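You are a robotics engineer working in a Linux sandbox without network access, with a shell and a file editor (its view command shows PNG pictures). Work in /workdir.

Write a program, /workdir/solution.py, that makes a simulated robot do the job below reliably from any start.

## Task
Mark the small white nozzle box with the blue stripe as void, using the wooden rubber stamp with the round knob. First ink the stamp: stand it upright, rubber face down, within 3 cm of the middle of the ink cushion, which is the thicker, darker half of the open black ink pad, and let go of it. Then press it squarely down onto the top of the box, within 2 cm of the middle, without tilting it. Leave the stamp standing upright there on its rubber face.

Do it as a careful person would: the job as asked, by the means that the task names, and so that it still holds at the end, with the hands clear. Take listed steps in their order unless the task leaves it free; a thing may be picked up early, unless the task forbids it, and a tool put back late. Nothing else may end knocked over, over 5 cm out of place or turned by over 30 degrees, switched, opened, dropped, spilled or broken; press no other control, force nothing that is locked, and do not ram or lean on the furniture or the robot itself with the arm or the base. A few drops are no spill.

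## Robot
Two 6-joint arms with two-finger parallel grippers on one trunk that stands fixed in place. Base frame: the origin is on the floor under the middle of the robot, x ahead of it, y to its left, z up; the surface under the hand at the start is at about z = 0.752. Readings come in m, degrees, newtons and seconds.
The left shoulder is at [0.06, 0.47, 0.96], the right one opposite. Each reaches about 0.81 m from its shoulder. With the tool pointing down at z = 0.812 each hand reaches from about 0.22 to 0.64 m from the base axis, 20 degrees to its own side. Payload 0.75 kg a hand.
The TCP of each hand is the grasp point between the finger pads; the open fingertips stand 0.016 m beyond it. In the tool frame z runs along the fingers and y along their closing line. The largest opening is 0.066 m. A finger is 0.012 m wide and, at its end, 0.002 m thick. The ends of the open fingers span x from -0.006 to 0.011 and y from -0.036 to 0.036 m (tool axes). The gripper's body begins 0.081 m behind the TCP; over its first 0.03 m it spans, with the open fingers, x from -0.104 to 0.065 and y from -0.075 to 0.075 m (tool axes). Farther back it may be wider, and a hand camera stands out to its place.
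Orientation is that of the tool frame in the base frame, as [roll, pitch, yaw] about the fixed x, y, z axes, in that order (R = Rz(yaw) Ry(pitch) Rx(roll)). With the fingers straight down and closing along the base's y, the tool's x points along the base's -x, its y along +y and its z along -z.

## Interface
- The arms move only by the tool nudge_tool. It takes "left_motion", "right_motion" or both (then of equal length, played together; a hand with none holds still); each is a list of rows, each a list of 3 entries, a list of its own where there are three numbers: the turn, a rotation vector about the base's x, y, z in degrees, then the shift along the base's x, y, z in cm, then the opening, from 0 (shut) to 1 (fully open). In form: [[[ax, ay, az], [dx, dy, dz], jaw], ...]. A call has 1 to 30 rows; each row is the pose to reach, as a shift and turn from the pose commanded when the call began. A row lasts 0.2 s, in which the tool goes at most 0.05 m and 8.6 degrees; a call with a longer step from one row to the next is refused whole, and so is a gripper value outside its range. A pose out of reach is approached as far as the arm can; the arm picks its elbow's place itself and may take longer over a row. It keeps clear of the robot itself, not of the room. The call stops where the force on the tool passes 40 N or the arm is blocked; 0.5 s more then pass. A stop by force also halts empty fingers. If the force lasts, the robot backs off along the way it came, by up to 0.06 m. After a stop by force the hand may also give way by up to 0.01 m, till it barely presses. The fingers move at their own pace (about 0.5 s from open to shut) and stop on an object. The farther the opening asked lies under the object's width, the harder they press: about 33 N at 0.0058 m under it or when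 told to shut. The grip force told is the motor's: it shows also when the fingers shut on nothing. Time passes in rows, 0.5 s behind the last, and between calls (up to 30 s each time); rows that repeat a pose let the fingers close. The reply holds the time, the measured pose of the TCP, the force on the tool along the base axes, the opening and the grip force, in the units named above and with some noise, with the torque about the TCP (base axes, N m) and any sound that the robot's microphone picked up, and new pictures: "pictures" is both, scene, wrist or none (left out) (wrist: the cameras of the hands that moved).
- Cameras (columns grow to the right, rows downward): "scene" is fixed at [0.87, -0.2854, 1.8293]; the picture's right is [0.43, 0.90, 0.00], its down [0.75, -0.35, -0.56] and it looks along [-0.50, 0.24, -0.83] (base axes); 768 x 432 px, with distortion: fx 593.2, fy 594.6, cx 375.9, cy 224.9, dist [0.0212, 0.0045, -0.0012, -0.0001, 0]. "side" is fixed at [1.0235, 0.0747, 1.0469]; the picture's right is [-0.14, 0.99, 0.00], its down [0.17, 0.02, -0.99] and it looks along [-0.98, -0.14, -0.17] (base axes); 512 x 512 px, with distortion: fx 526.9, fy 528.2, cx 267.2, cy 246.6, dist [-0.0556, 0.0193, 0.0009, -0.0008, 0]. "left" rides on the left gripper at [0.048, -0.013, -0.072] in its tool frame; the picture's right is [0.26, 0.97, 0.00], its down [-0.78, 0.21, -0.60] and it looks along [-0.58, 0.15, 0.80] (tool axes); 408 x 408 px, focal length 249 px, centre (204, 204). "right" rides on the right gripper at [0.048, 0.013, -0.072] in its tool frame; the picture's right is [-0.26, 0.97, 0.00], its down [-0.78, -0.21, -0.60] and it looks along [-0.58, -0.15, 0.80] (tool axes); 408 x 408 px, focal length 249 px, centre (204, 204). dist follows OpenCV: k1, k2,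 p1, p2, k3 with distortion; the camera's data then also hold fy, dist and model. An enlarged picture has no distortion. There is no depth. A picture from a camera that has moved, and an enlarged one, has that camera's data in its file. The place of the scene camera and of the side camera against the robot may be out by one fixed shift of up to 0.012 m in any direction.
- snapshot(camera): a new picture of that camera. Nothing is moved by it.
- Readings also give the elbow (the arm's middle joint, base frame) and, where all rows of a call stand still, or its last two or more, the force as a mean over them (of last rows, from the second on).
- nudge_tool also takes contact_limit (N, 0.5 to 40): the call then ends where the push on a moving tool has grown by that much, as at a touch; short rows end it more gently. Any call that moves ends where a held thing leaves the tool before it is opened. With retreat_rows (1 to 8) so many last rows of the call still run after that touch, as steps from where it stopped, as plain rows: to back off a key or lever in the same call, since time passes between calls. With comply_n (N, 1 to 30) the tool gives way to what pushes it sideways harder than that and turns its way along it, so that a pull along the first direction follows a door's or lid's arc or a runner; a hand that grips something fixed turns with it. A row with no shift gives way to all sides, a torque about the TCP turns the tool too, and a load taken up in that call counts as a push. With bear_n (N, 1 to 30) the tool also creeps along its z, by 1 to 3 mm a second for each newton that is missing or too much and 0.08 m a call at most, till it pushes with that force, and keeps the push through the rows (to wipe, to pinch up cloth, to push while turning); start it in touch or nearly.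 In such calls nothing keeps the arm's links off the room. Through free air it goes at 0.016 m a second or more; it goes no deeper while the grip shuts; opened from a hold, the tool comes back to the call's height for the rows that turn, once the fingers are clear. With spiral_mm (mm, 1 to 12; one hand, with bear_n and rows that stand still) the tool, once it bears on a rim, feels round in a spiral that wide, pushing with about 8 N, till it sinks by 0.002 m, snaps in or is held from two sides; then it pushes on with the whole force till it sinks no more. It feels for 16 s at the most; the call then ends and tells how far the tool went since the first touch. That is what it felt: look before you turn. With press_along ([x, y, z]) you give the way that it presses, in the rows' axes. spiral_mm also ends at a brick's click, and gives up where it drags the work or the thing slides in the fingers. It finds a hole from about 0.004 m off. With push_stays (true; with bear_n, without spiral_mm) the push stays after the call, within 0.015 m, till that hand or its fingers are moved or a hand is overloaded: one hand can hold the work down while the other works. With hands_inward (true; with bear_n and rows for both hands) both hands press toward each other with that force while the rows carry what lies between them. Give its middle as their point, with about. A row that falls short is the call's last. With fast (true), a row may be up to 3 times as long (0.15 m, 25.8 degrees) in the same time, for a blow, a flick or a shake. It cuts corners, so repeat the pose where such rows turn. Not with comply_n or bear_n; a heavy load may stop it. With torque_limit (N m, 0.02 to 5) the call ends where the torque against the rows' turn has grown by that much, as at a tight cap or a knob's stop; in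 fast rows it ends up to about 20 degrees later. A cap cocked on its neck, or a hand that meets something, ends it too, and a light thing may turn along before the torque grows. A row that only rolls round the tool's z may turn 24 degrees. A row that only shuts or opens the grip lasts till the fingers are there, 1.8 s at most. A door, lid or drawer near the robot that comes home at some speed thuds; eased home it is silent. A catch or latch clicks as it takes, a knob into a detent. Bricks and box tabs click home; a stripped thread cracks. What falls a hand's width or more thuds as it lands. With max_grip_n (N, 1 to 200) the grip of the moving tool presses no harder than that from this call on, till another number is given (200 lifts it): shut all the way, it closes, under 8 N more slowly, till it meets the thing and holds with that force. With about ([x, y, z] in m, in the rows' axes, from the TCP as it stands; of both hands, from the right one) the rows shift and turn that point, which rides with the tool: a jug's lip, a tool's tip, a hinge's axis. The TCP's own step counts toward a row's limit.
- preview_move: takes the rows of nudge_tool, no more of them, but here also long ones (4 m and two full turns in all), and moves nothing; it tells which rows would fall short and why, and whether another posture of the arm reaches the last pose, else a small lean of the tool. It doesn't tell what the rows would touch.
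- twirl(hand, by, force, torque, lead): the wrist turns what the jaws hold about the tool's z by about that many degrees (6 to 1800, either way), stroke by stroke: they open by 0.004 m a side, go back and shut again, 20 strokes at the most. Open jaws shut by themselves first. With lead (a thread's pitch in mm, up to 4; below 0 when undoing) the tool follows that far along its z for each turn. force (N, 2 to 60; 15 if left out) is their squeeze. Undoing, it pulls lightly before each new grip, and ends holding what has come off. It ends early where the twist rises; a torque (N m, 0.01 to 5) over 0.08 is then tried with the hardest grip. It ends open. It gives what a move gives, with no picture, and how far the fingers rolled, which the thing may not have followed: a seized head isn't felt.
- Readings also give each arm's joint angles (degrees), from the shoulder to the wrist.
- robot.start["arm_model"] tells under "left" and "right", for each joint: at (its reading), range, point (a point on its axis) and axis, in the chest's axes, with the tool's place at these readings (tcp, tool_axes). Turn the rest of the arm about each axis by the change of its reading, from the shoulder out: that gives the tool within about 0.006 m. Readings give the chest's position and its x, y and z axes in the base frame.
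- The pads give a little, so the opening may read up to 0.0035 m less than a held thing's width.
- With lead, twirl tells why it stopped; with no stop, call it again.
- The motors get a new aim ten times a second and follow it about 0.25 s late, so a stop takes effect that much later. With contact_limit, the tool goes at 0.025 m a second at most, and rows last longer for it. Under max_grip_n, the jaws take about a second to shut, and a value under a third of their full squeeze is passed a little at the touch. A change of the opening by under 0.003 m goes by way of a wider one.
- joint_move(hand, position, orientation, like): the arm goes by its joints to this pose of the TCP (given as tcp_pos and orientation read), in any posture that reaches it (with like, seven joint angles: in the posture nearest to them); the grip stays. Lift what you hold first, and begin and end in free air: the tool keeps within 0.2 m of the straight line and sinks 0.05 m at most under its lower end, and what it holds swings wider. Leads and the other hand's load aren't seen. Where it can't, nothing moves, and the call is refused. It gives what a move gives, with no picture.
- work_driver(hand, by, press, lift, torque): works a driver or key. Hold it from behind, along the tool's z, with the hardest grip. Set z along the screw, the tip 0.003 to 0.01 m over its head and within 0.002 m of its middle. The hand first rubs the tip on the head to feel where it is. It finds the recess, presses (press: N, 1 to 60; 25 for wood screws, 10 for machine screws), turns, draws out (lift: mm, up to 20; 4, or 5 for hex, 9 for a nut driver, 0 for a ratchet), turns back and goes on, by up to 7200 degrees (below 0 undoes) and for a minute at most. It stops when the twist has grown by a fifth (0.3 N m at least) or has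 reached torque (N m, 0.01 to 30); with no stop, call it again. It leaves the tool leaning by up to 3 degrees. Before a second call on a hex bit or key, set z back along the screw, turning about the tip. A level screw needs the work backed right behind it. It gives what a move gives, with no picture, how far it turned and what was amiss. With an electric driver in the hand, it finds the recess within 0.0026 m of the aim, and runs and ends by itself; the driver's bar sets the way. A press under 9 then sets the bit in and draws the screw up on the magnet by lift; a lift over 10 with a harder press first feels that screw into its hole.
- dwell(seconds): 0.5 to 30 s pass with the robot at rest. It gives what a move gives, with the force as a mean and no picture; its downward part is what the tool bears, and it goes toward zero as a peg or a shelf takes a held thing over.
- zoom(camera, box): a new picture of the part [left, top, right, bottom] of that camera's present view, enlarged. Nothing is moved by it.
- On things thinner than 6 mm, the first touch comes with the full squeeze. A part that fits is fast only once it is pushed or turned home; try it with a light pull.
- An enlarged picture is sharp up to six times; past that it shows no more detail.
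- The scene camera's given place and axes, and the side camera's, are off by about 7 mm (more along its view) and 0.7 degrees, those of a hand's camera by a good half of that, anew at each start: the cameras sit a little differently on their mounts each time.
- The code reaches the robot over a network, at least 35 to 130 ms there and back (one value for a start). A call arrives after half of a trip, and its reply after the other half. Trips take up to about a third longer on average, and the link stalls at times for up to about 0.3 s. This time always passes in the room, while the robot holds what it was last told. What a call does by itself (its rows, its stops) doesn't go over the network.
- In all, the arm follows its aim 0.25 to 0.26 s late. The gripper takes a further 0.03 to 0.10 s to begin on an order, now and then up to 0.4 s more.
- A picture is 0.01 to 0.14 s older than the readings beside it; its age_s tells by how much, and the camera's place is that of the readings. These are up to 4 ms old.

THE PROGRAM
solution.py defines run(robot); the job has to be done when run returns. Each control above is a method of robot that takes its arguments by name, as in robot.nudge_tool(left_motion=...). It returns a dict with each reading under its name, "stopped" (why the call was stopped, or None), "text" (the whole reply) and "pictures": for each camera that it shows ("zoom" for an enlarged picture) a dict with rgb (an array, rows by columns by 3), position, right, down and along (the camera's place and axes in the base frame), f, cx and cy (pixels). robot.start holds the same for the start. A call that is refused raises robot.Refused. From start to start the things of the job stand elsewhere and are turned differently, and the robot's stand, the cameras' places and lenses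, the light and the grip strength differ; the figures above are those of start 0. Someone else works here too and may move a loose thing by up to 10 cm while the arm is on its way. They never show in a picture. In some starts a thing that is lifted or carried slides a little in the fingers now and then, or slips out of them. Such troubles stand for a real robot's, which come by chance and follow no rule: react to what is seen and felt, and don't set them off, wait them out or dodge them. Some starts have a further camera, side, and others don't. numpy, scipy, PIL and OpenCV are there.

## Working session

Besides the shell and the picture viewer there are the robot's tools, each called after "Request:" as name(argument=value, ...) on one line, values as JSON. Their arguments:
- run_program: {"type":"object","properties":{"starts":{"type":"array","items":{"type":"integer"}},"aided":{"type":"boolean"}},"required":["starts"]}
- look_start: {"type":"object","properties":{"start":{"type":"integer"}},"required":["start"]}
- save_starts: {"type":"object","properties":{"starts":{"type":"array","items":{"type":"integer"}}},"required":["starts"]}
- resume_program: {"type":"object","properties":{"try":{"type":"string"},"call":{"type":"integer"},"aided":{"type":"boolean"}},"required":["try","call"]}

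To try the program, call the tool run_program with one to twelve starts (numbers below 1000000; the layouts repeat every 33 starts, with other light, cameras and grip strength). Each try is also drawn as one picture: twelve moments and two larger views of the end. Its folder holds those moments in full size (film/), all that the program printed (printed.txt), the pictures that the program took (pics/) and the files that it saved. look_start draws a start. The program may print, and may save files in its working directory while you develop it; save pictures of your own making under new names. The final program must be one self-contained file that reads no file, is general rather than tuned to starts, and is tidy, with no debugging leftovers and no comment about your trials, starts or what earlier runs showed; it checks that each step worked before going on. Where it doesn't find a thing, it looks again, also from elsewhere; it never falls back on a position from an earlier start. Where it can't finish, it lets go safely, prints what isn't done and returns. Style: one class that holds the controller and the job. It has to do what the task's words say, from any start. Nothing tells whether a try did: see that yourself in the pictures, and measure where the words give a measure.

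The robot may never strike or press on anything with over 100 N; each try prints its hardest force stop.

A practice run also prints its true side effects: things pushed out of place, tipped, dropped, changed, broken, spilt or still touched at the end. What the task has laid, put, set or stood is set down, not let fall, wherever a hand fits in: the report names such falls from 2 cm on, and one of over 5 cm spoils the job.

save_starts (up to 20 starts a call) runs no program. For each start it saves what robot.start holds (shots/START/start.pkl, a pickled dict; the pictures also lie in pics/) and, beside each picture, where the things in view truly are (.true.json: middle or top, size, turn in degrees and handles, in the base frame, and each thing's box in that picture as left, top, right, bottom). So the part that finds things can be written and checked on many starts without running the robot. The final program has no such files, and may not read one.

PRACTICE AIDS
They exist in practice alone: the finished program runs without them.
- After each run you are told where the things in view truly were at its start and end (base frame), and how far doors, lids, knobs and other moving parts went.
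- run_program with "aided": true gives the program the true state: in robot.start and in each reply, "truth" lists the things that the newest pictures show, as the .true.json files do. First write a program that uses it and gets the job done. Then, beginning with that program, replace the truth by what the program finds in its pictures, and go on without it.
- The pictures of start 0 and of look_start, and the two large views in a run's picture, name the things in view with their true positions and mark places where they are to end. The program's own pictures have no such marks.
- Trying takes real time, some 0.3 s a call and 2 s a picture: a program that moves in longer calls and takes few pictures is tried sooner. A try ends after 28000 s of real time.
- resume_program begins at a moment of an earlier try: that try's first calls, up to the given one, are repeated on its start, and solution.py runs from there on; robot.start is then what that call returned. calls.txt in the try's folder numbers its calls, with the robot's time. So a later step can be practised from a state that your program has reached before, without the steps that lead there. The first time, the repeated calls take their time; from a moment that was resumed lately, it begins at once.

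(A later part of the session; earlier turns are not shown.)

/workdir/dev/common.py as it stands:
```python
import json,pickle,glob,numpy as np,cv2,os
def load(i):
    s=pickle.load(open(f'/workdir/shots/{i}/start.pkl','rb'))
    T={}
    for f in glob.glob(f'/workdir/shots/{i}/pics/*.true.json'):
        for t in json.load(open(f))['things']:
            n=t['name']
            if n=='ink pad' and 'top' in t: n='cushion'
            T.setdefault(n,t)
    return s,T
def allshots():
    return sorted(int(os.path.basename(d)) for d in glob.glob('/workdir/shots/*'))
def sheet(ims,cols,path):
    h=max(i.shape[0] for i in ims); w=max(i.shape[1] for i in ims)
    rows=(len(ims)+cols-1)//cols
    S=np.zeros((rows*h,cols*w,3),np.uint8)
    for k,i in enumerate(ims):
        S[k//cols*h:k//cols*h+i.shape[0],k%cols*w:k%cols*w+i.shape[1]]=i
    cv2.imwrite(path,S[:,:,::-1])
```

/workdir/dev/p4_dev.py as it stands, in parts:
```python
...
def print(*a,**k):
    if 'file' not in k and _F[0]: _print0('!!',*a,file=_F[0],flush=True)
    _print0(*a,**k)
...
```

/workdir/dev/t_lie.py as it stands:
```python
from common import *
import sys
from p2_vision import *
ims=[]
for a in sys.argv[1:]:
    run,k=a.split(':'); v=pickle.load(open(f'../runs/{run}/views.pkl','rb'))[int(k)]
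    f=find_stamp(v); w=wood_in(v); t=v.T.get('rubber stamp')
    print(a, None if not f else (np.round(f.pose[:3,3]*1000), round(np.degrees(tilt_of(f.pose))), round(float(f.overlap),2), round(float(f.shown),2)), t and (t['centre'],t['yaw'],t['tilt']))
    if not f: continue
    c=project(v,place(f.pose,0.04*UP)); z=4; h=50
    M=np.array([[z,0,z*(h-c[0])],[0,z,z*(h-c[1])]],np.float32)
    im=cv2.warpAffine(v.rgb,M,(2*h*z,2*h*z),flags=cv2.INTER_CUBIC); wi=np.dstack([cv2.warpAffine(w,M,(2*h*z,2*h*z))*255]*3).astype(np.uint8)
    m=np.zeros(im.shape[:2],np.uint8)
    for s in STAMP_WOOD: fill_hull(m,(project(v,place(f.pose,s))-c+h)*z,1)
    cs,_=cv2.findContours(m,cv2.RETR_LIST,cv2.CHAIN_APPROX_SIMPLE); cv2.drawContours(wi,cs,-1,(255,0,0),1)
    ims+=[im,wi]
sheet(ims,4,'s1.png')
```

```bash
cd /workdir && awk '/left the fingers/{c=1} c' runs/015_start132/trace.txt | grep "find_stamp\|view\|!!\|SEEK" | cut -c1-130 | head -24; echo; awk '/left the fingers/{c=1} c' runs/015_start135/trace.txt | grep "find_stamp\|view\|!!\|SEEK\|best" | cut -c1-130 | head -14; echo;  awk '/left the fingers/{c=1} c' runs/015_start137/trace.txt | cut -c1-170 | sed -n 1,125p
```

```text
!! Setback: the stamp left the fingers
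SEEK_FLAT ink cushion
    view22 r grid 82 err [7,5,-3] [-2,-4,5]
    find_stamp None (0.0s)
SEEK_STAMP
    view23 r grid 110 err [10,0,-3] [-2,-3,6]
    find_stamp None (0.0s)
    view24 scene (435, 768, 3)
    find_stamp None (4.1s)
    view25 r grid 82 err [8,4,-4] [-1,-3,5]
    find_stamp None (3.7s)
    view26 r grid 105 err [10,2,-3] [-2,-3,6]
    find_stamp None (3.3s)
    view27 r grid 82 err [7,-1,-3] [-3,-1,6]
    find_stamp None (0.0s)
    view28 l grid 93 err [-6,-8,-3] [-5,1,3]
    find_stamp None (0.0s)
    view29 l grid 102 err [-1,-8,-5] [-5,-1,3]
    find_stamp None (4.2s)
    view30 r grid 91 err [6,6,-3] [-3,-4,5]
    find_stamp None (0.0s)
    view31 r grid 70 err [7,3,-3] [-3,-2,5]
    find_stamp None (0.0s)
    view32 r grid 53 err [6,2,-2] [-3,-1,6]

!! Setback: the stamp left the fingers
SEEK_FLAT ink cushion
    view22 r grid 76 err [-3,-10,0] [0,3,-1]
    find_stamp [561,-154,765] y26 t89.5 ov0.70 sh0.93 TRUE [575,-186,769] y-157.0 t95 (3.9s)
SEEK_STAMP
    view23 r grid 94 err [-4,-12,0] [-1,3,-2]
    find_stamp None (0.0s)
    view24 scene (435, 768, 3)
    find_stamp [568,-148,769] y-129 t92.2 ov0.74 sh1.00 TRUE [575,-186,769] y-157.0 t95 (3.8s)
    view25 r grid 62 err [-4,-8,-1] [0,3,-1]
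    find_stamp [558,-154,766] y-133 t91.5 ov0.75 sh1.00 TRUE [575,-186,769] y-157.0 t95 (3.5s)
    best_grasp None (0.0s)
    view26 l grid 84 err [4,4,-4] [5,-2,-5]
    view27 r grid 77 err [-1,-13,-1] [-1,3,-1]

!! Setback: the stamp left the fingers
ADVANCE
LET_GO
  #21 t50.3 l n3 d[0,0,0] -> [349,88,925] F[-6,11,-1] w65.9   {'max_grip_n': 200}
  #22 t51.6 l n4 d[0,0,38] -> [350,88,951] F[-5,7,-8] w65.9   
SEEK_FLAT ink cushion
  #23 t55.8 l n18 d[-45,332,103] -> [308,415,1067] F[8,-4,2] w65.9   
  #24 t60.6 r n21 d[-38,427,-92] -> [262,7,962] F[-8,-22,-6] w66.1   
  #25 t61.3 r n1 d[0,0,0] -> [262,7,962] F[-8,-19,-5] w66.1   
    view10 r grid 93 err [-2,0,-2] [0,-1,3]
    find_stamp None (2.9s)
    find_flat ion h0.15 [282,10,766] y-115 t0.0 m7.8 sh1.00 TRUE [284,11,766] y-115.0 tNone (0.5s)
SEEK_STAMP
  #26 t70.1 r n21 d[39,-427,89] -> [303,-416,1051] F[5,3,-5] w66.1   
  #27 t74.3 l n18 d[63,-347,-104] -> [368,72,961] F[-15,20,-6] w65.9   
  #28 t75.1 l n1 d[0,0,0] -> [368,72,961] F[-14,19,-5] w65.9   
    view11 l grid 72 err [-4,1,-5] [-2,4,2]
    find_stamp [426,-370,781] y-4 t89.1 ov0.70 sh0.71 TRUE [338,-1,776] y-119.0 t102 (3.2s)
  #29 t82.8 l n18 d[-63,347,94] -> [307,415,1057] F[12,-5,6] w65.9   
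  #30 t85.4 r n10 d[144,66,-90] -> [445,-354,963] F[-15,-5,-5] w66.1   
  #31 t86.2 r n1 d[0,0,0] -> [445,-354,963] F[-12,-4,-3] w66.1   
    view12 r grid 41 err [-4,-2,6] [-1,0,4]
    find_stamp [432,-514,802] y29 t0.3 ov0.66 sh0.88 TRUE [338,-1,776] y-119.0 t102 (2.4s)
  #32 t91.6 r n10 d[-89,-138,-9] -> [357,-489,950] F[14,0,0] w66.1   
  #33 t92.4 r n1 d[0,0,0] -> [357,-489,950] F[13,0,0] w66.1   
    view13 r grid None err [-4,-2,6] [-1,0,4]
    find_stamp None (0.0s)
  #34 t96.1 r n14 d[-53,71,94] -> [304,-420,1043] F[3,0,-7] w66.1   
  #35 zoom {'camera': 'scene', 'box': [2, 0, 683, 432]}
    view14 scene (435, 768, 3)
    find_stamp None (3.0s)
  #36 t104.0 r n21 d[-20,422,-89] -> [284,1,956] F[-9,-20,-6] w66.1   
  #37 t104.8 r n1 d[0,0,0] -> [284,1,956] F[-8,-18,-4] w66.1   
    view15 r grid 90 err [-1,0,-2] [0,-1,4]
    find_stamp [305,15,755] y-28 t83.3 ov0.62 sh1.00 TRUE [338,-1,776] y-119.0 t102 (3.1s)
  #38 t109.4 r n3 d[2,13,6] -> [286,16,962] F[-12,-23,-6] w66.1   
  #39 t110.2 r n1 d[0,0,0] -> [286,16,962] F[-11,-22,-5] w66.1   
    view16 r grid 105 err [-1,0,-3] [0,-1,3]
    find_stamp [304,12,755] y-27 t82.6 ov0.61 sh1.00 TRUE [338,-1,776] y-119.0 t102 (3.1s)
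  #40 t116.6 r n12 d[-5,-216,1] -> [281,-198,960] F[9,11,1] w66.1   
  #41 t117.4 r n1 d[0,0,0] -> [280,-198,960] F[9,12,2] w66.1   
    view17 r grid 107 err [0,-1,-3] [0,-1,4]
    find_stamp [303,15,785] y-26 t105.3 ov0.83 sh0.63 TRUE [338,-1,776] y-119.0 t102 (3.1s)
  #42 t123.4 r n10 d[-18,154,3] -> [262,-49,967] F[-5,-13,-1] w66.1   
  #43 t124.2 r n1 d[0,0,0] -> [262,-49,967] F[-4,-12,0] w66.1   
    view18 r grid 84 err [-2,2,-2] [-1,-2,4]
    find_stamp [308,21,770] y-112 t93.2 ov0.72 sh1.00 TRUE [338,-1,776] y-119.0 t102 (2.8s)
  #44 t131.5 r n18 d[20,-353,-5] -> [284,-398,965] F[11,4,0] w66.1   
  #45 t132.3 r n1 d[0,0,0] -> [283,-398,965] F[11,5,-2] w66.1   
    view19 r grid None err [0,-1,-3] [0,-1,4]
    find_stamp [319,-591,838] y88 t108.3 ov0.66 sh0.56 TRUE [338,-1,776] y-119.0 t102 (3.3s)
  #46 t138.8 r n11 d[-64,-113,-2] -> [220,-509,964] F[12,-1,1] w66.1   
  #47 t139.6 r n1 d[0,0,0] -> [220,-509,964] F[10,-1,1] w66.1   
    view20 r grid None err [0,-1,-3] [0,-1,4]
    find_stamp None (0.0s)
  #48 t143.8 r n16 d[80,90,89] -> [297,-421,1052] F[-10,-2,-8] w66.1   
  #49 t147.2 l n14 d[20,-258,-93] -> [324,162,964] F[-11,15,-5] w65.9   
  #50 t147.9 l n1 d[0,0,0] -> [324,162,964] F[-11,14,-4] w65.9   
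    view21 l grid 93 err [-7,0,-5] [-2,3,3]
    find_stamp None (3.7s)
  #51 t154.6 l n9 d[2,158,1] -> [327,316,961] F[14,-11,2] w65.9   
  #52 t155.4 l n1 d[0,0,0] -> [327,316,961] F[13,-10,1] w65.9   
    view22 l grid 103 err [-6,-4,-5] [-3,2,3]
    find_stamp None (0.0s)
  #53 t158.2 l n9 d[-21,108,94] -> [306,424,1054] F[0,-2,-9] w65.9   
  #54 t162.8 r n20 d[162,361,-91] -> [460,-62,957] F[-14,-16,-4] w66.1   
  #55 t163.5 r n1 d[0,0,0] -> [460,-62,957] F[-13,-15,-4] w66.1   
    view23 r grid 96 err [-1,1,-2] [-1,-2,4]
    find_stamp None (0.0s)
  #56 t166.4 r n9 d[41,-119,6] -> [500,-179,965] F[-20,-12,-6] w66.1   
  #57 t167.1 r n1 d[0,0,0] -> [500,-179,965] F[-19,-12,-6] w66.1   
    view24 r grid 89 err [-1,0,-3] [-1,-1,3]
    find_stamp None (0.0s)
  #58 t170.5 r n11 d[41,-201,-2] -> [541,-378,962] F[-24,-3,-6] w66.1   
  #59 t171.3 r n1 d[0,0,0] -> [541,-378,962] F[-22,-3,-5] w66.1   
    view25 r grid None err [-1,0,-3] [-1,-1,3]
    find_stamp [484,-512,798] y15 t15.6 ov0.73 sh0.90 TRUE [338,-1,776] y-119.0 t102 (3.7s)
    best_grasp right head-0 lean10 to [282,10,766] y-115 t0.0 (0.4s)
PICK
  #60 t178.4 r n9 d[-81,-122,1] -> [461,-500,956] F[14,0,0] w66.1   
  #61 t179.5 r n3 d[-1,0,-1] -> [460,-502,955] F[15,-1,1] w66.1   
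  #62 t180.3 r n1 d[0,0,0] -> [460,-502,955] F[14,-1,1] w66.1   
    view26 r grid None err [-4,-2,6] [-1,0,4]
    fit_stamp [503,-514,790] y19 t15.8 ov0.00 sh1.00 TRUE [338,-1,776] y-119.0 t102 (0.5s)
    find_stamp None (0.0s)
!! Setback: the stamp is no longer where it was
ADVANCE
LET_GO
SEEK_FLAT ink cushion
  #63 t187.0 r n26 d[-194,514,-2] -> [266,10,960] F[-9,-21,-5] w66.1   
  #64 t187.7 r n1 d[0,0,0] -> [266,10,960] F[-7,-20,-5] w66.1   
    view27 r grid 90 err [-1,0,-2] [0,-1,4]
    find_stamp None (5.8s)
    find_flat ion h0.15 [282,10,766] y-115 t0.0 m8.5 sh1.00 TRUE [284,11,766] y-115.0 tNone (0.9s)
SEEK_STAMP
  #65 t200.6 r n25 d[139,-502,2] -> [404,-489,966] F[-13,2,-4] w66.1   
  #66 t201.3 r n1 d[0,0,0] -> [404,-489,966] F[-12,2,-3] w66.1   
    view28 r grid None err [-4,-2,6] [-1,0,4]
    find_stamp None (0.0s)
  #67 t205.0 r n14 d[-100,71,78] -> [310,-420,1042] F[12,2,3] w66.1   
  #68 zoom {'camera': 'scene', 'box': [2, 0, 683, 432]}
    view29 scene (435, 768, 3)
    find_stamp None (3.9s)
  #69 t213.8 r n21 d[-26,423,-88] -> [280,1,952] F[-7,-19,-3] w66.1   
  #70 t214.6 r n1 d[0,0,0] -> [280,1,952] F[-7,-18,-2] w66.1   
    view30 r grid 91 err [-1,0,-3] [0,-1,4]
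    find_stamp None (4.1s)
  #71 t222.1 r n11 d[1,-201,10] -> [280,-196,959] F[8,13,2] w66.1   
  #72 t222.9 r n1 d[0,0,0] -> [280,-197,959] F[8,12,1] w66.1   
    view31 r grid 106 err [0,-1,-3] [0,-1,4]
    find_stamp [363,-19,768] y137 t92.9 ov0.75 sh0.65 TRUE [338,-1,776] y-119.0 t102 (3.5s)
  #73 t229.8 r n11 d[63,178,4] -> [345,-22,967] F[-8,-12,-2] w66.1   
  #74 t230.5 r n1 d[0,0,0] -> [345,-22,967] F[-7,-13,-1] w66.1   
    view32 r grid 113 err [-1,0,-3] [0,-1,4]
    find_stamp [303,16,784] y-103 t103.3 ov0.79 sh1.00 TRUE [338,-1,776] y-119.0 t102 (4.2s)
    best_grasp left head-29 lean10 to [282,10,766] y-115 t0.0 (0.3s)
PICK
  #75 t240.3 r n20 d[-44,-398,87] -> [303,-416,1055] F[10,4,2] w66.1   
  #76 t245.0 l n21 d[45,-426,-95] -> [350,1,962] F[-14,26,-8] w65.9   
  #77 t246.8 l n6 d[0,-3,-86] -> [351,-4,881] F[3,-4,6] w65.9   
  #78 t247.6 l n1 d[0,0,0] -> [351,-3,880] F[2,-4,5] w65.9   
    view33 l grid 63 err [-1,3,-5] [-2,4,3]
    fit_stamp [308,14,779] y-106 t103.5 ov0.66 sh0.83 TRUE [338,-1,776] y-119.0 t102 (0.8s)
    find_stamp [306,15,770] y-114 t92.7 ov0.67 sh0.95 TRUE [338,-1,776] y-119.0 t102 (4.7s)
  #79 t255.1 l n5 d[8,-13,-67] -> [358,-16,814] F[3,-5,6] w65.9   
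```

```bash
cd /workdir/dev && sed -i 's/    if not f: continue/    if not f: f=SimpleNamespace(pose=pose(np.array(t["centre"])-.04*UP,np.eye(3)))/' t_lie.py && OMP_NUM_THREADS=1 python3 t_lie.py 015_start132:25 015_start132:26 015_start135:25 015_start137:15 015_start137:18 015_start137:25
```

```text
015_start132:25 None ([0.264, -0.082, 0.768], 14.0, 89)
015_start132:26 None ([0.264, -0.082, 0.768], 14.0, 89)
015_start135:25 (array([ 558., -154.,  766.]), 91, 0.75, 1.0) ([0.575, -0.186, 0.769], -157.0, 95)
015_start137:15 (array([305.,  15., 755.]), 83, 0.62, 1.0) ([0.338, -0.001, 0.776], -119.0, 102)
015_start137:18 (array([308.,  21., 770.]), 93, 0.72, 1.0) ([0.338, -0.001, 0.776], -119.0, 102)
015_start137:25 (array([ 484., -512.,  798.]), 16, 0.73, 0.9) ([0.338, -0.001, 0.776], -119.0, 102)
```

View /workdir/dev/s1.png

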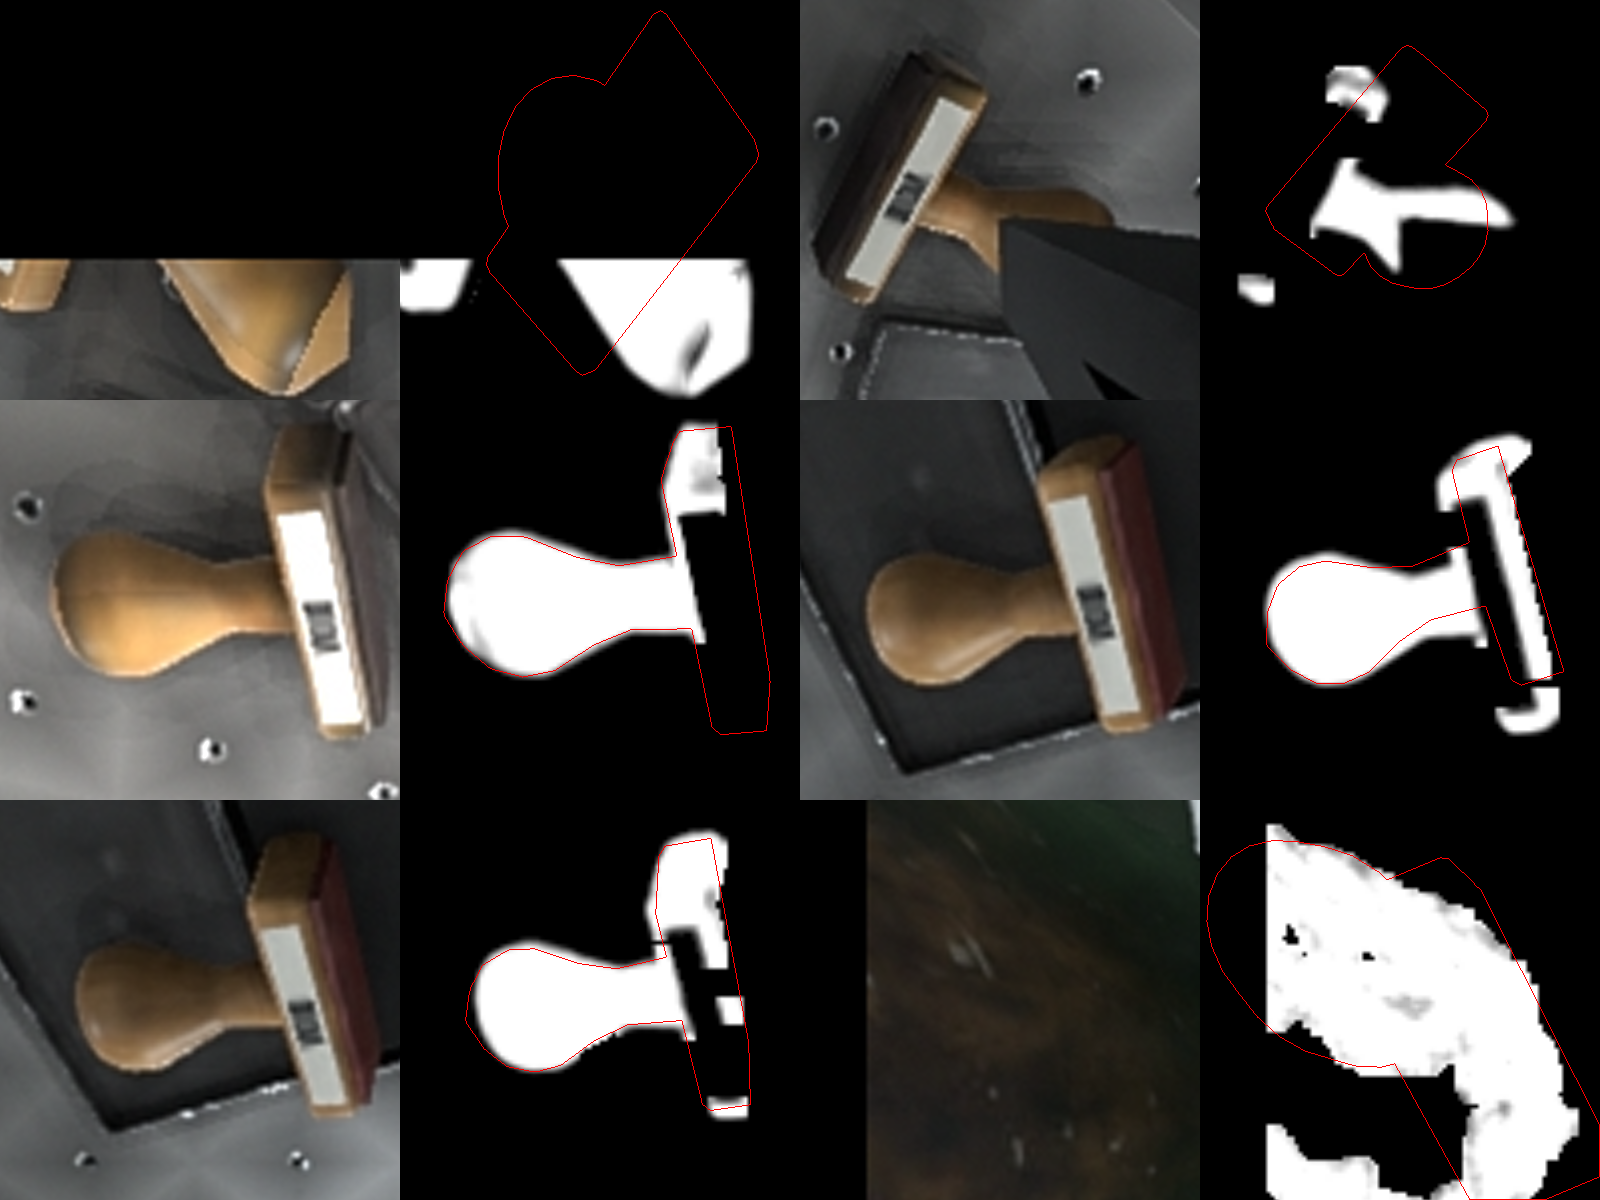

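```bash
cd /workdir && awk '/view33 /{c=1} c' runs/015_start137/trace.txt | grep -v "view\|d\[0,0,0\].*w6" | cut -c1-200 | sed -n 1,150p
```

```text
    fit_stamp [308,14,779] y-106 t103.5 ov0.66 sh0.83 TRUE [338,-1,776] y-119.0 t102 (0.8s)
    find_stamp [306,15,770] y-114 t92.7 ov0.67 sh0.95 TRUE [338,-1,776] y-119.0 t102 (4.7s)
  #79 t255.1 l n5 d[8,-13,-67] -> [358,-16,814] F[3,-5,6] w65.9   
    fit_stamp [308,16,770] y-115 t93.5 ov0.63 sh0.89 TRUE [338,-1,776] y-119.0 t102 (0.7s)
    find_stamp [304,16,780] y-106 t100.0 ov0.67 sh0.77 TRUE [338,-1,776] y-119.0 t102 (4.2s)
  #81 t262.5 l n4 d[2,-4,-36] -> [356,-17,775] F[-13,20,7] w66.0   
  #82 t263.7 l n3 d[4,-3,2] -> [359,-21,775] F[-12,22,6] w65.7   
    fit_stamp [297,16,784] y-105 t99.2 ov0.56 sh0.35 TRUE [341,-5,776] y-119.0 t102 (0.6s)
    find_stamp [311,8,779] y-127 t99.5 ov0.62 sh0.84 TRUE [341,-5,776] y-119.0 t102 (5.0s)
  #84 t271.4 l n3 d[8,-6,1] -> [367,-27,775] F[-13,23,4] w65.7   
    fit_stamp [309,10,777] y-130 t98.8 ov0.71 sh0.77 TRUE [343,-7,776] y-119.0 t102 (0.5s)
  #86 t277.6 l n8 d[0,0,0] -> [369,-28,775] F[1,-3,5] w27.9   {'max_grip_n': 2}
SWING_UPRIGHT
  #87 t283.3 l n30 d[0,0,105] -> [369,-24,837] F[6,-9,4] w16.8 stopped in row 27 (left hand): the held thing left the tool; the commanded pose is now the measured one  
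!! Setback: the left hand was stopped in row 27 (left hand): the held thing left the tool; the commanded pose is now the measured one
ADVANCE
SET_DOWN
HOVER
  #88 t285.5 l n8 d[0,0,84] -> [369,-21,896] F[-1,4,-9] w0.0   
!! Setback: the stamp left the fingers
ADVANCE
LET_GO
  #90 t288.6 l n5 d[-8,2,69] -> [363,-23,975] F[-7,15,-9] w65.8   
SEEK_FLAT ink cushion
  #91 t293.6 l n22 d[-63,439,80] -> [301,414,1074] F[9,-3,1] w65.8   
  #92 t298.4 r n21 d[-38,427,-92] -> [263,8,960] F[-9,-22,-6] w66.1   
    find_stamp [329,4,769] y20 t15.8 ov0.92 sh0.95 TRUE [342,0,802] y-158.0 t17 (3.9s)
    find_flat ion h0.15 [282,13,766] y-115 t0.0 m16.2 sh0.94 TRUE [284,12,766] y-114.0 tNone (0.7s)
SEEK_STAMP
  #94 t306.0 r n6 d[87,-25,3] -> [347,-16,963] F[-15,-22,-8] w66.1   
    find_stamp [330,3,770] y19 t16.5 ov0.92 sh1.00 TRUE [342,0,802] y-158.0 t17 (3.0s)
    best_grasp right head70 lean10 to [282,13,766] y-115 t0.0 (0.8s)
PICK
  #96 t313.0 r n7 d[-6,-2,0] -> [343,-18,945] F[13,21,2] w66.1   
  #97 t314.2 r n3 d[-1,0,-17] -> [342,-20,928] F[13,19,1] w66.1   
    fit_stamp [330,2,769] y19 t16.4 ov0.92 sh1.00 TRUE [342,0,802] y-158.0 t17 (0.5s)
  #99 t317.4 r n5 d[4,10,-61] -> [346,-9,887] F[2,3,6] w66.1   
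  #100 t318.5 r n3 d[-1,-1,-20] -> [344,-12,865] F[-11,-17,0] w66.1   
    fit_stamp [329,2,767] y19 t16.4 ov0.92 sh1.00 TRUE [342,0,802] y-158.0 t17 (0.3s)
  #102 t321.2 r n4 d[4,9,-39] -> [347,-5,825] F[-6,-12,4] w66.1   
    fit_stamp [329,2,765] y19 t16.7 ov0.92 sh1.00 TRUE [342,0,802] y-158.0 t17 (0.3s)
  #104 t324.0 r n3 d[0,0,0] -> [348,-3,825] F[-4,-8,4] w28.6   {'max_grip_n': 200}
  #105 t324.8 r n1 d[0,0,0] -> [348,-3,825] F[-3,-7,3] w28.6   
    fit_stamp [329,4,765] y19 t16.9 ov0.92 sh0.88 TRUE [342,1,802] y-159.0 t16 (0.3s)
  #106 t327.7 r n9 d[0,0,92] -> [347,-4,892] F[1,-1,-8] w28.6   
  #107 t329.1 r n4 d[1,1,25] -> [349,-1,918] F[0,0,-9] w28.6   
STAMP_ON ink cushion
FIND_AGAIN ink cushion
  #108 t333.1 r n17 d[-144,-47,0] -> [207,-48,931] F[5,11,-2] w28.6   
  #109 t333.8 r n1 d[0,0,0] -> [207,-48,931] F[4,12,-3] w28.6   
    fit_stamp [202,-49,873] y76 t1.6 ov0.94 sh0.88 TRUE [207,-46,908] y-104.0 t2 (0.3s)
    find_flat ion h0.01 [282,13,766] y-115 t0.0 m21.7 sh0.98 TRUE [284,13,766] y-114.0 tNone (0.1s)
    find_flat ion h0.13 [282,13,766] y-115 t0.0 m21.7 sh0.98 TRUE [284,13,766] y-114.0 tNone (0.5s)
HOVER ink cushion
  #110 t337.4 r n9 d[78,64,-17] -> [281,14,924] F[-7,-15,-3] w28.6   
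  #111 t339.4 r n7 d[4,1,-63] -> [286,18,865] F[2,4,6] w28.6   
  #112 t340.2 r n1 d[0,0,0] -> [286,18,864] F[-1,3,5] w28.6   
    fit_stamp [283,17,805] y65 t0.4 ov0.93 sh0.88 TRUE [286,20,841] y-115.0 t1 (0.2s)
    find_flat ion h0.01 [282,13,766] y-115 t0.0 m9.1 sh0.33 TRUE [284,13,766] y-114.0 tNone (0.1s)
    find_flat ion h0.13 [282,13,766] y-115 t0.0 m9.1 sh0.33 TRUE [284,13,766] y-114.0 tNone (0.5s)
  #113 t342.7 r n4 d[-1,-2,-27] -> [285,15,837] F[1,2,5] w28.6   
  #114 t343.4 r n1 d[0,0,0] -> [285,15,837] F[1,3,4] w28.6   
    fit_stamp [282,13,778] y65 t0.4 ov0.93 sh0.88 TRUE [285,17,814] y-115.0 t1 (0.2s)
    find_flat ion h0.01 [282,13,766] y-115 t0.0 m10.7 sh0.31 TRUE [284,13,766] y-114.0 tNone (0.1s)
    find_flat ion h0.13 [282,13,766] y-115 t0.0 m10.7 sh0.31 TRUE [284,13,766] y-114.0 tNone (0.5s)
PRESS
  #115 t348.0 r n15 d[0,0,0] -> [287,18,828] F[1,3,10] w28.5   {'bear_n': 6, 'press_along': [0, 0, -1]}
  #116 t348.8 r n1 d[0,0,0] -> [287,18,828] F[0,2,10] w28.5   
    fit_stamp [284,18,768] y65 t1.6 ov0.91 sh0.88 TRUE [287,20,805] y-115.0 t1 (0.3s)
LET_GO
  #118 t352.3 r n5 d[-14,-17,66] -> [274,-4,869] F[7,15,-4] w65.8   
  #119 t353.5 r n3 d[-2,2,20] -> [271,-4,885] F[1,0,-9] w65.8   
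  #120 t355.2 r n6 d[0,0,75] -> [272,-1,960] F[1,0,-8] w65.8   
SEEK_STAMP
  #121 t359.0 r n16 d[-4,16,-1] -> [265,17,978] F[-9,-22,-7] w65.8   
    find_stamp [285,19,766] y65 t0.2 ov0.90 sh1.00 TRUE [287,20,805] y-115.0 t0 (0.9s)
    find_flat ion h0.12 [282,13,766] y-115 t0.0 m17.5 sh0.44 TRUE [284,13,766] y-114.0 tNone (1.0s)
ADVANCE
LET_GO
SEEK_FLAT nozzle box
  #123 t367.0 r n22 d[36,-437,74] -> [304,-419,1053] F[6,3,-3] w65.8   
  #124 zoom {'camera': 'scene', 'box': [2, 0, 683, 432]}
    find_stamp [294,17,766] y65 t0.1 ov0.87 sh1.00 TRUE [287,20,805] y-115.0 t0 (1.1s)
    find_flat box h0.50 [378,-155,802] y20 t0.0 m16.5 sh1.00 TRUE [372,-150,777] y18.0 t0 (1.7s)
  #125 t372.8 r n12 d[-5,203,-90] -> [297,-218,969] F[0,-2,7] w65.8   
    find_stamp [288,33,754] y64 t0.3 ov0.88 sh1.00 TRUE [287,20,805] y-115.0 t0 (1.0s)
    find_flat box h0.15 [369,-152,802] y20 t0.0 m13.0 sh1.00 TRUE [372,-150,777] y18.0 t0 (0.5s)
SEEK_STAMP
  #127 t378.8 r n13 d[-33,237,-6] -> [266,18,956] F[-10,-22,-6] w65.8   
    find_stamp [285,19,766] y65 t0.1 ov0.90 sh1.00 TRUE [287,20,805] y-115.0 t0 (1.1s)
    best_grasp right head80 lean10 to [369,-152,802] y20 t0.0 (0.6s)
PICK
  #129 t384.0 r n8 d[18,-13,7] -> [282,7,947] F[9,20,2] w65.8   
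  #130 t385.2 r n3 d[2,-2,-21] -> [283,4,926] F[9,20,1] w65.8   
    fit_stamp [285,19,766] y65 t0.3 ov0.90 sh1.00 TRUE [287,20,805] y-115.0 t0 (0.4s)
  #132 t388.3 r n5 d[3,11,-59] -> [288,14,887] F[2,3,6] w65.8   
  #133 t389.4 r n3 d[-2,1,-21] -> [286,12,862] F[-8,-16,-1] w65.8   
    fit_stamp [284,19,767] y65 t0.6 ov0.91 sh1.00 TRUE [287,20,805] y-115.0 t0 (0.7s)
  #135 t392.7 r n4 d[1,9,-35] -> [287,20,828] F[-5,-12,4] w65.8   
    fit_stamp [284,19,766] y65 t0.8 ov0.91 sh1.00 TRUE [287,20,805] y-115.0 t0 (0.2s)
  #137 t395.2 r n3 d[0,0,0] -> [287,20,828] F[-8,-16,2] w27.7   {'max_grip_n': 200}
  #138 t396.0 r n1 d[0,0,0] -> [287,20,828] F[-7,-14,2] w27.7   
    fit_stamp [284,20,766] y65 t1.4 ov0.90 sh0.87 TRUE [286,21,805] y-115.0 t0 (0.3s)
  #139 t398.9 r n9 d[0,0,89] -> [285,20,893] F[1,2,-10] w27.7   
  #140 t400.2 r n4 d[1,1,25] -> [288,22,918] F[0,0,-8] w27.7   
STAMP_ON nozzle box
FIND_AGAIN nozzle box
  #141 t403.2 r n12 d[4,-135,-1] -> [290,-109,931] F[10,15,-1] w27.7   
  #142 t403.9 r n1 d[0,0,0] -> [290,-110,931] F[8,13,0] w27.7   
    fit_stamp [288,-109,868] y51 t1.5 ov0.90 sh0.87 TRUE [290,-110,908] y-129.0 t1 (0.4s)
    find_flat box h0.01 [369,-149,802] y20 t0.0 m15.0 sh1.00 TRUE [372,-150,777] y18.0 t0 (0.1s)
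    find_flat box h0.13 [369,-149,802] y20 t0.0 m15.0 sh1.00 TRUE [372,-150,777] y18.0 t0 (0.5s)
HOVER nozzle box
  #143 t407.7 r n9 d[83,-40,-13] -> [372,-149,927] F[-11,-10,-3] w27.7   
  #144 t409.1 r n4 d[1,0,-27] -> [375,-149,904] F[1,3,6] w27.7   
  #145 t409.9 r n1 d[0,0,0] -> [375,-149,904] F[1,3,6] w27.7   
    fit_stamp [372,-151,842] y20 t0.4 ov0.90 sh0.87 TRUE [374,-149,881] y-160.0 t1 (0.4s)
    find_flat box h0.01 [360,-155,802] y20 t0.0 m3.6 sh0.19 TRUE [372,-150,777] y18.0 t0 (0.1s)
    find_flat box h0.13 [360,-155,802] y20 t0.0 m3.6 sh0.19 TRUE [372,-150,777] y18.0 t0 (0.6s)
  #146 t412.7 r n4 d[-3,2,-28] -> [375,-148,876] F[2,1,5] w27.7   
  #147 t413.4 r n1 d[0,0,0] -> [374,-148,876] F[2,2,6] w27.7   
    fit_stamp [372,-150,814] y20 t0.3 ov0.91 sh0.87 TRUE [373,-148,853] y-160.0 t1 (0.3s)
    find_flat box h0.01 [360,-155,802] y20 t0.0 m5.7 sh0.25 TRUE [372,-150,777] y18.0 t0 (0.1s)
    find_flat box h0.13 [351,-158,802] y20 t0.0 m5.8 sh0.23 TRUE [372,-150,777] y18.0 t0 (0.5s)
  #148 t415.9 r n3 d[-11,-5,0] -> [362,-154,865] F[11,10,-1] w27.7   
  #149 t417.1 r n3 d[2,1,11] -> [362,-153,872] F[12,11,-3] w27.7   
  #150 t418.3 r n3 d[1,0,4] -> [362,-153,875] F[8,10,-3] w27.7   
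  #151 t419.0 r n1 d[0,0,0] -> [362,-153,876] F[8,9,-4] w27.7   
    fit_stamp [358,-154,814] y20 t0.6 ov0.91 sh0.87 TRUE [360,-152,853] y-160.0 t1 (0.3s)
    find_flat box h0.01 [366,-152,802] y20 t0.0 m7.5 sh0.25 TRUE [372,-150,777] y18.0 t0 (0.1s)
    find_flat box h0.13 [366,-152,802] y20 t0.0 m7.5 sh0.25 TRUE [372,-150,777] y18.0 t0 (0.5s)
  #152 t421.4 r n3 d[8,3,1] -> [369,-150,883] F[-6,-6,-4] w27.7   
  #153 t422.5 r n3 d[1,0,-7] -> [370,-149,881] F[-9,-8,0] w27.7   
  #154 t423.7 r n3 d[-1,0,-5] -> [370,-150,876] F[-10,-10,-1] w27.7   
  #155 t424.4 r n1 d[0,0,0] -> [370,-150,876] F[-9,-10,0] w27.7   
    fit_stamp [368,-152,815] y20 t0.3 ov0.91 sh0.88 TRUE [369,-150,854] y-160.0 t1 (0.3s)
    find_flat box h0.01 [375,-149,802] y20 t0.0 m6.3 sh0.26 TRUE [372,-150,777] y18.0 t0 (0.1s)
    find_flat box h0.13 [375,-149,802] y20 t0.0 m6.3 sh0.26 TRUE [372,-150,777] y18.0 t0 (0.5s)
  #156 t426.9 r n3 d[8,3,-1] -> [377,-146,875] F[-11,-10,-1] w27.7   
  #157 t427.7 r n1 d[0,0,0] -> [378,-146,875] F[-10,-10,-2] w27.7   
    fit_stamp [375,-148,815] y20 t0.6 ov0.91 sh0.88 TRUE [377,-146,853] y-160.0 t0 (0.2s)
    find_flat box h0.01 [369,-152,802] y20 t0.0 m5.4 sh0.27 TRUE [372,-150,777] y18.0 t0 (0.1s)
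    find_flat box h0.13 [360,-155,802] y20 t0.0 m5.5 sh0.27 TRUE [372,-150,777] y18.0 t0 (0.5s)
PRESS
  #158 t432.3 r n15 d[0,0,0] -> [382,-142,863] F[0,1,16] w27.7   {'bear_n': 12, 'press_along': [0, 0, -1]}
  #159 t433.0 r n1 d[0,0,0] -> [382,-142,863] F[-1,2,15] w27.7   
    fit_stamp [380,-143,802] y20 t1.4 ov0.91 sh0.87 TRUE [381,-141,840] y-160.0 t0 (0.2s)
LET_GO
  #161 t436.8 r n6 d[-9,-7,69] -> [370,-155,904] F[0,-1,-8] w65.7   
  #162 t438.4 r n5 d[0,0,57] -> [372,-154,962] F[1,1,-9] w65.7   
```

```bash
cd /workdir/dev && cat > t_hov.py <<'E'
import glob,re,numpy as np
R=[]
for f in sorted(glob.glob('../runs/0[01]*/trace.txt')):
    ref=None; st=None
    for l in open(f):
        if l[0].isupper(): st=l.split()[0]
        m=re.match(r'\s+find_flat (\w+) h(\S+) \[(\S+),(\S+),\S+\] y\S+ t\S+ m(\S+) sh(\S+)',l)
        if not m: continue
        k,h,x,y,me,sh=m[1],*map(float,m.groups()[1:])
        if st!='HOVER' and me>7.5 and sh>.5 and h<.2: ref=(k,x,y)
        elif st=='HOVER' and h<.02 and ref and ref[0]==k: R.append((k=='box',me,sh,np.hypot(x-ref[1],y-ref[2])))
R=np.array(R)
for b in (0,1):
    print('box' if b else 'pad')
    for s0,s1 in((0,.2),(.2,.3),(.3,.45),(.45,1.1)):
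        o=[]
        for m0,m1 in((-50,5),(5,8),(8,12),(12,50)):
            e=R[(R[:,0]==b)&(R[:,2]>=s0)&(R[:,2]<s1)&(R[:,1]>=m0)&(R[:,1]<m1),3]
            o.append(f"m{m0}-{m1}: n{len(e)} "+(f"med{np.median(e):.0f} max{e.max():.0f}" if len(e) else ''))
        print('  shown',s0,s1,' | '.join(o))
E
python3 t_hov.py
```

```text
pad
  shown 0 0.2 m-50-5: n8 med4 max13 | m5-8: n3 med3 max3 | m8-12: n4 med7 max7 | m12-50: n1 med3 max3
  shown 0.2 0.3 m-50-5: n0  | m5-8: n6 med5 max12 | m8-12: n8 med3 max6 | m12-50: n1 med4 max4
  shown 0.3 0.45 m-50-5: n1 med0 max0 | m5-8: n6 med2 max3 | m8-12: n16 med0 max4 | m12-50: n16 med3 max4
  shown 0.45 1.1 m-50-5: n0  | m5-8: n0  | m8-12: n0  | m12-50: n2 med2 max3
box
  shown 0 0.2 m-50-5: n12 med5 max12 | m5-8: n0  | m8-12: n0  | m12-50: n0 
  shown 0.2 0.3 m-50-5: n1 med3 max3 | m5-8: n8 med4 max11 | m8-12: n0  | m12-50: n0 
  shown 0.3 0.45 m-50-5: n12 med3 max12 | m5-8: n10 med2 max4 | m8-12: n4 med3 max7 | m12-50: n0 
  shown 0.45 1.1 m-50-5: n1 med3 max3 | m5-8: n1 med0 max0 | m8-12: n2 med2 max3 | m12-50: n0 
```

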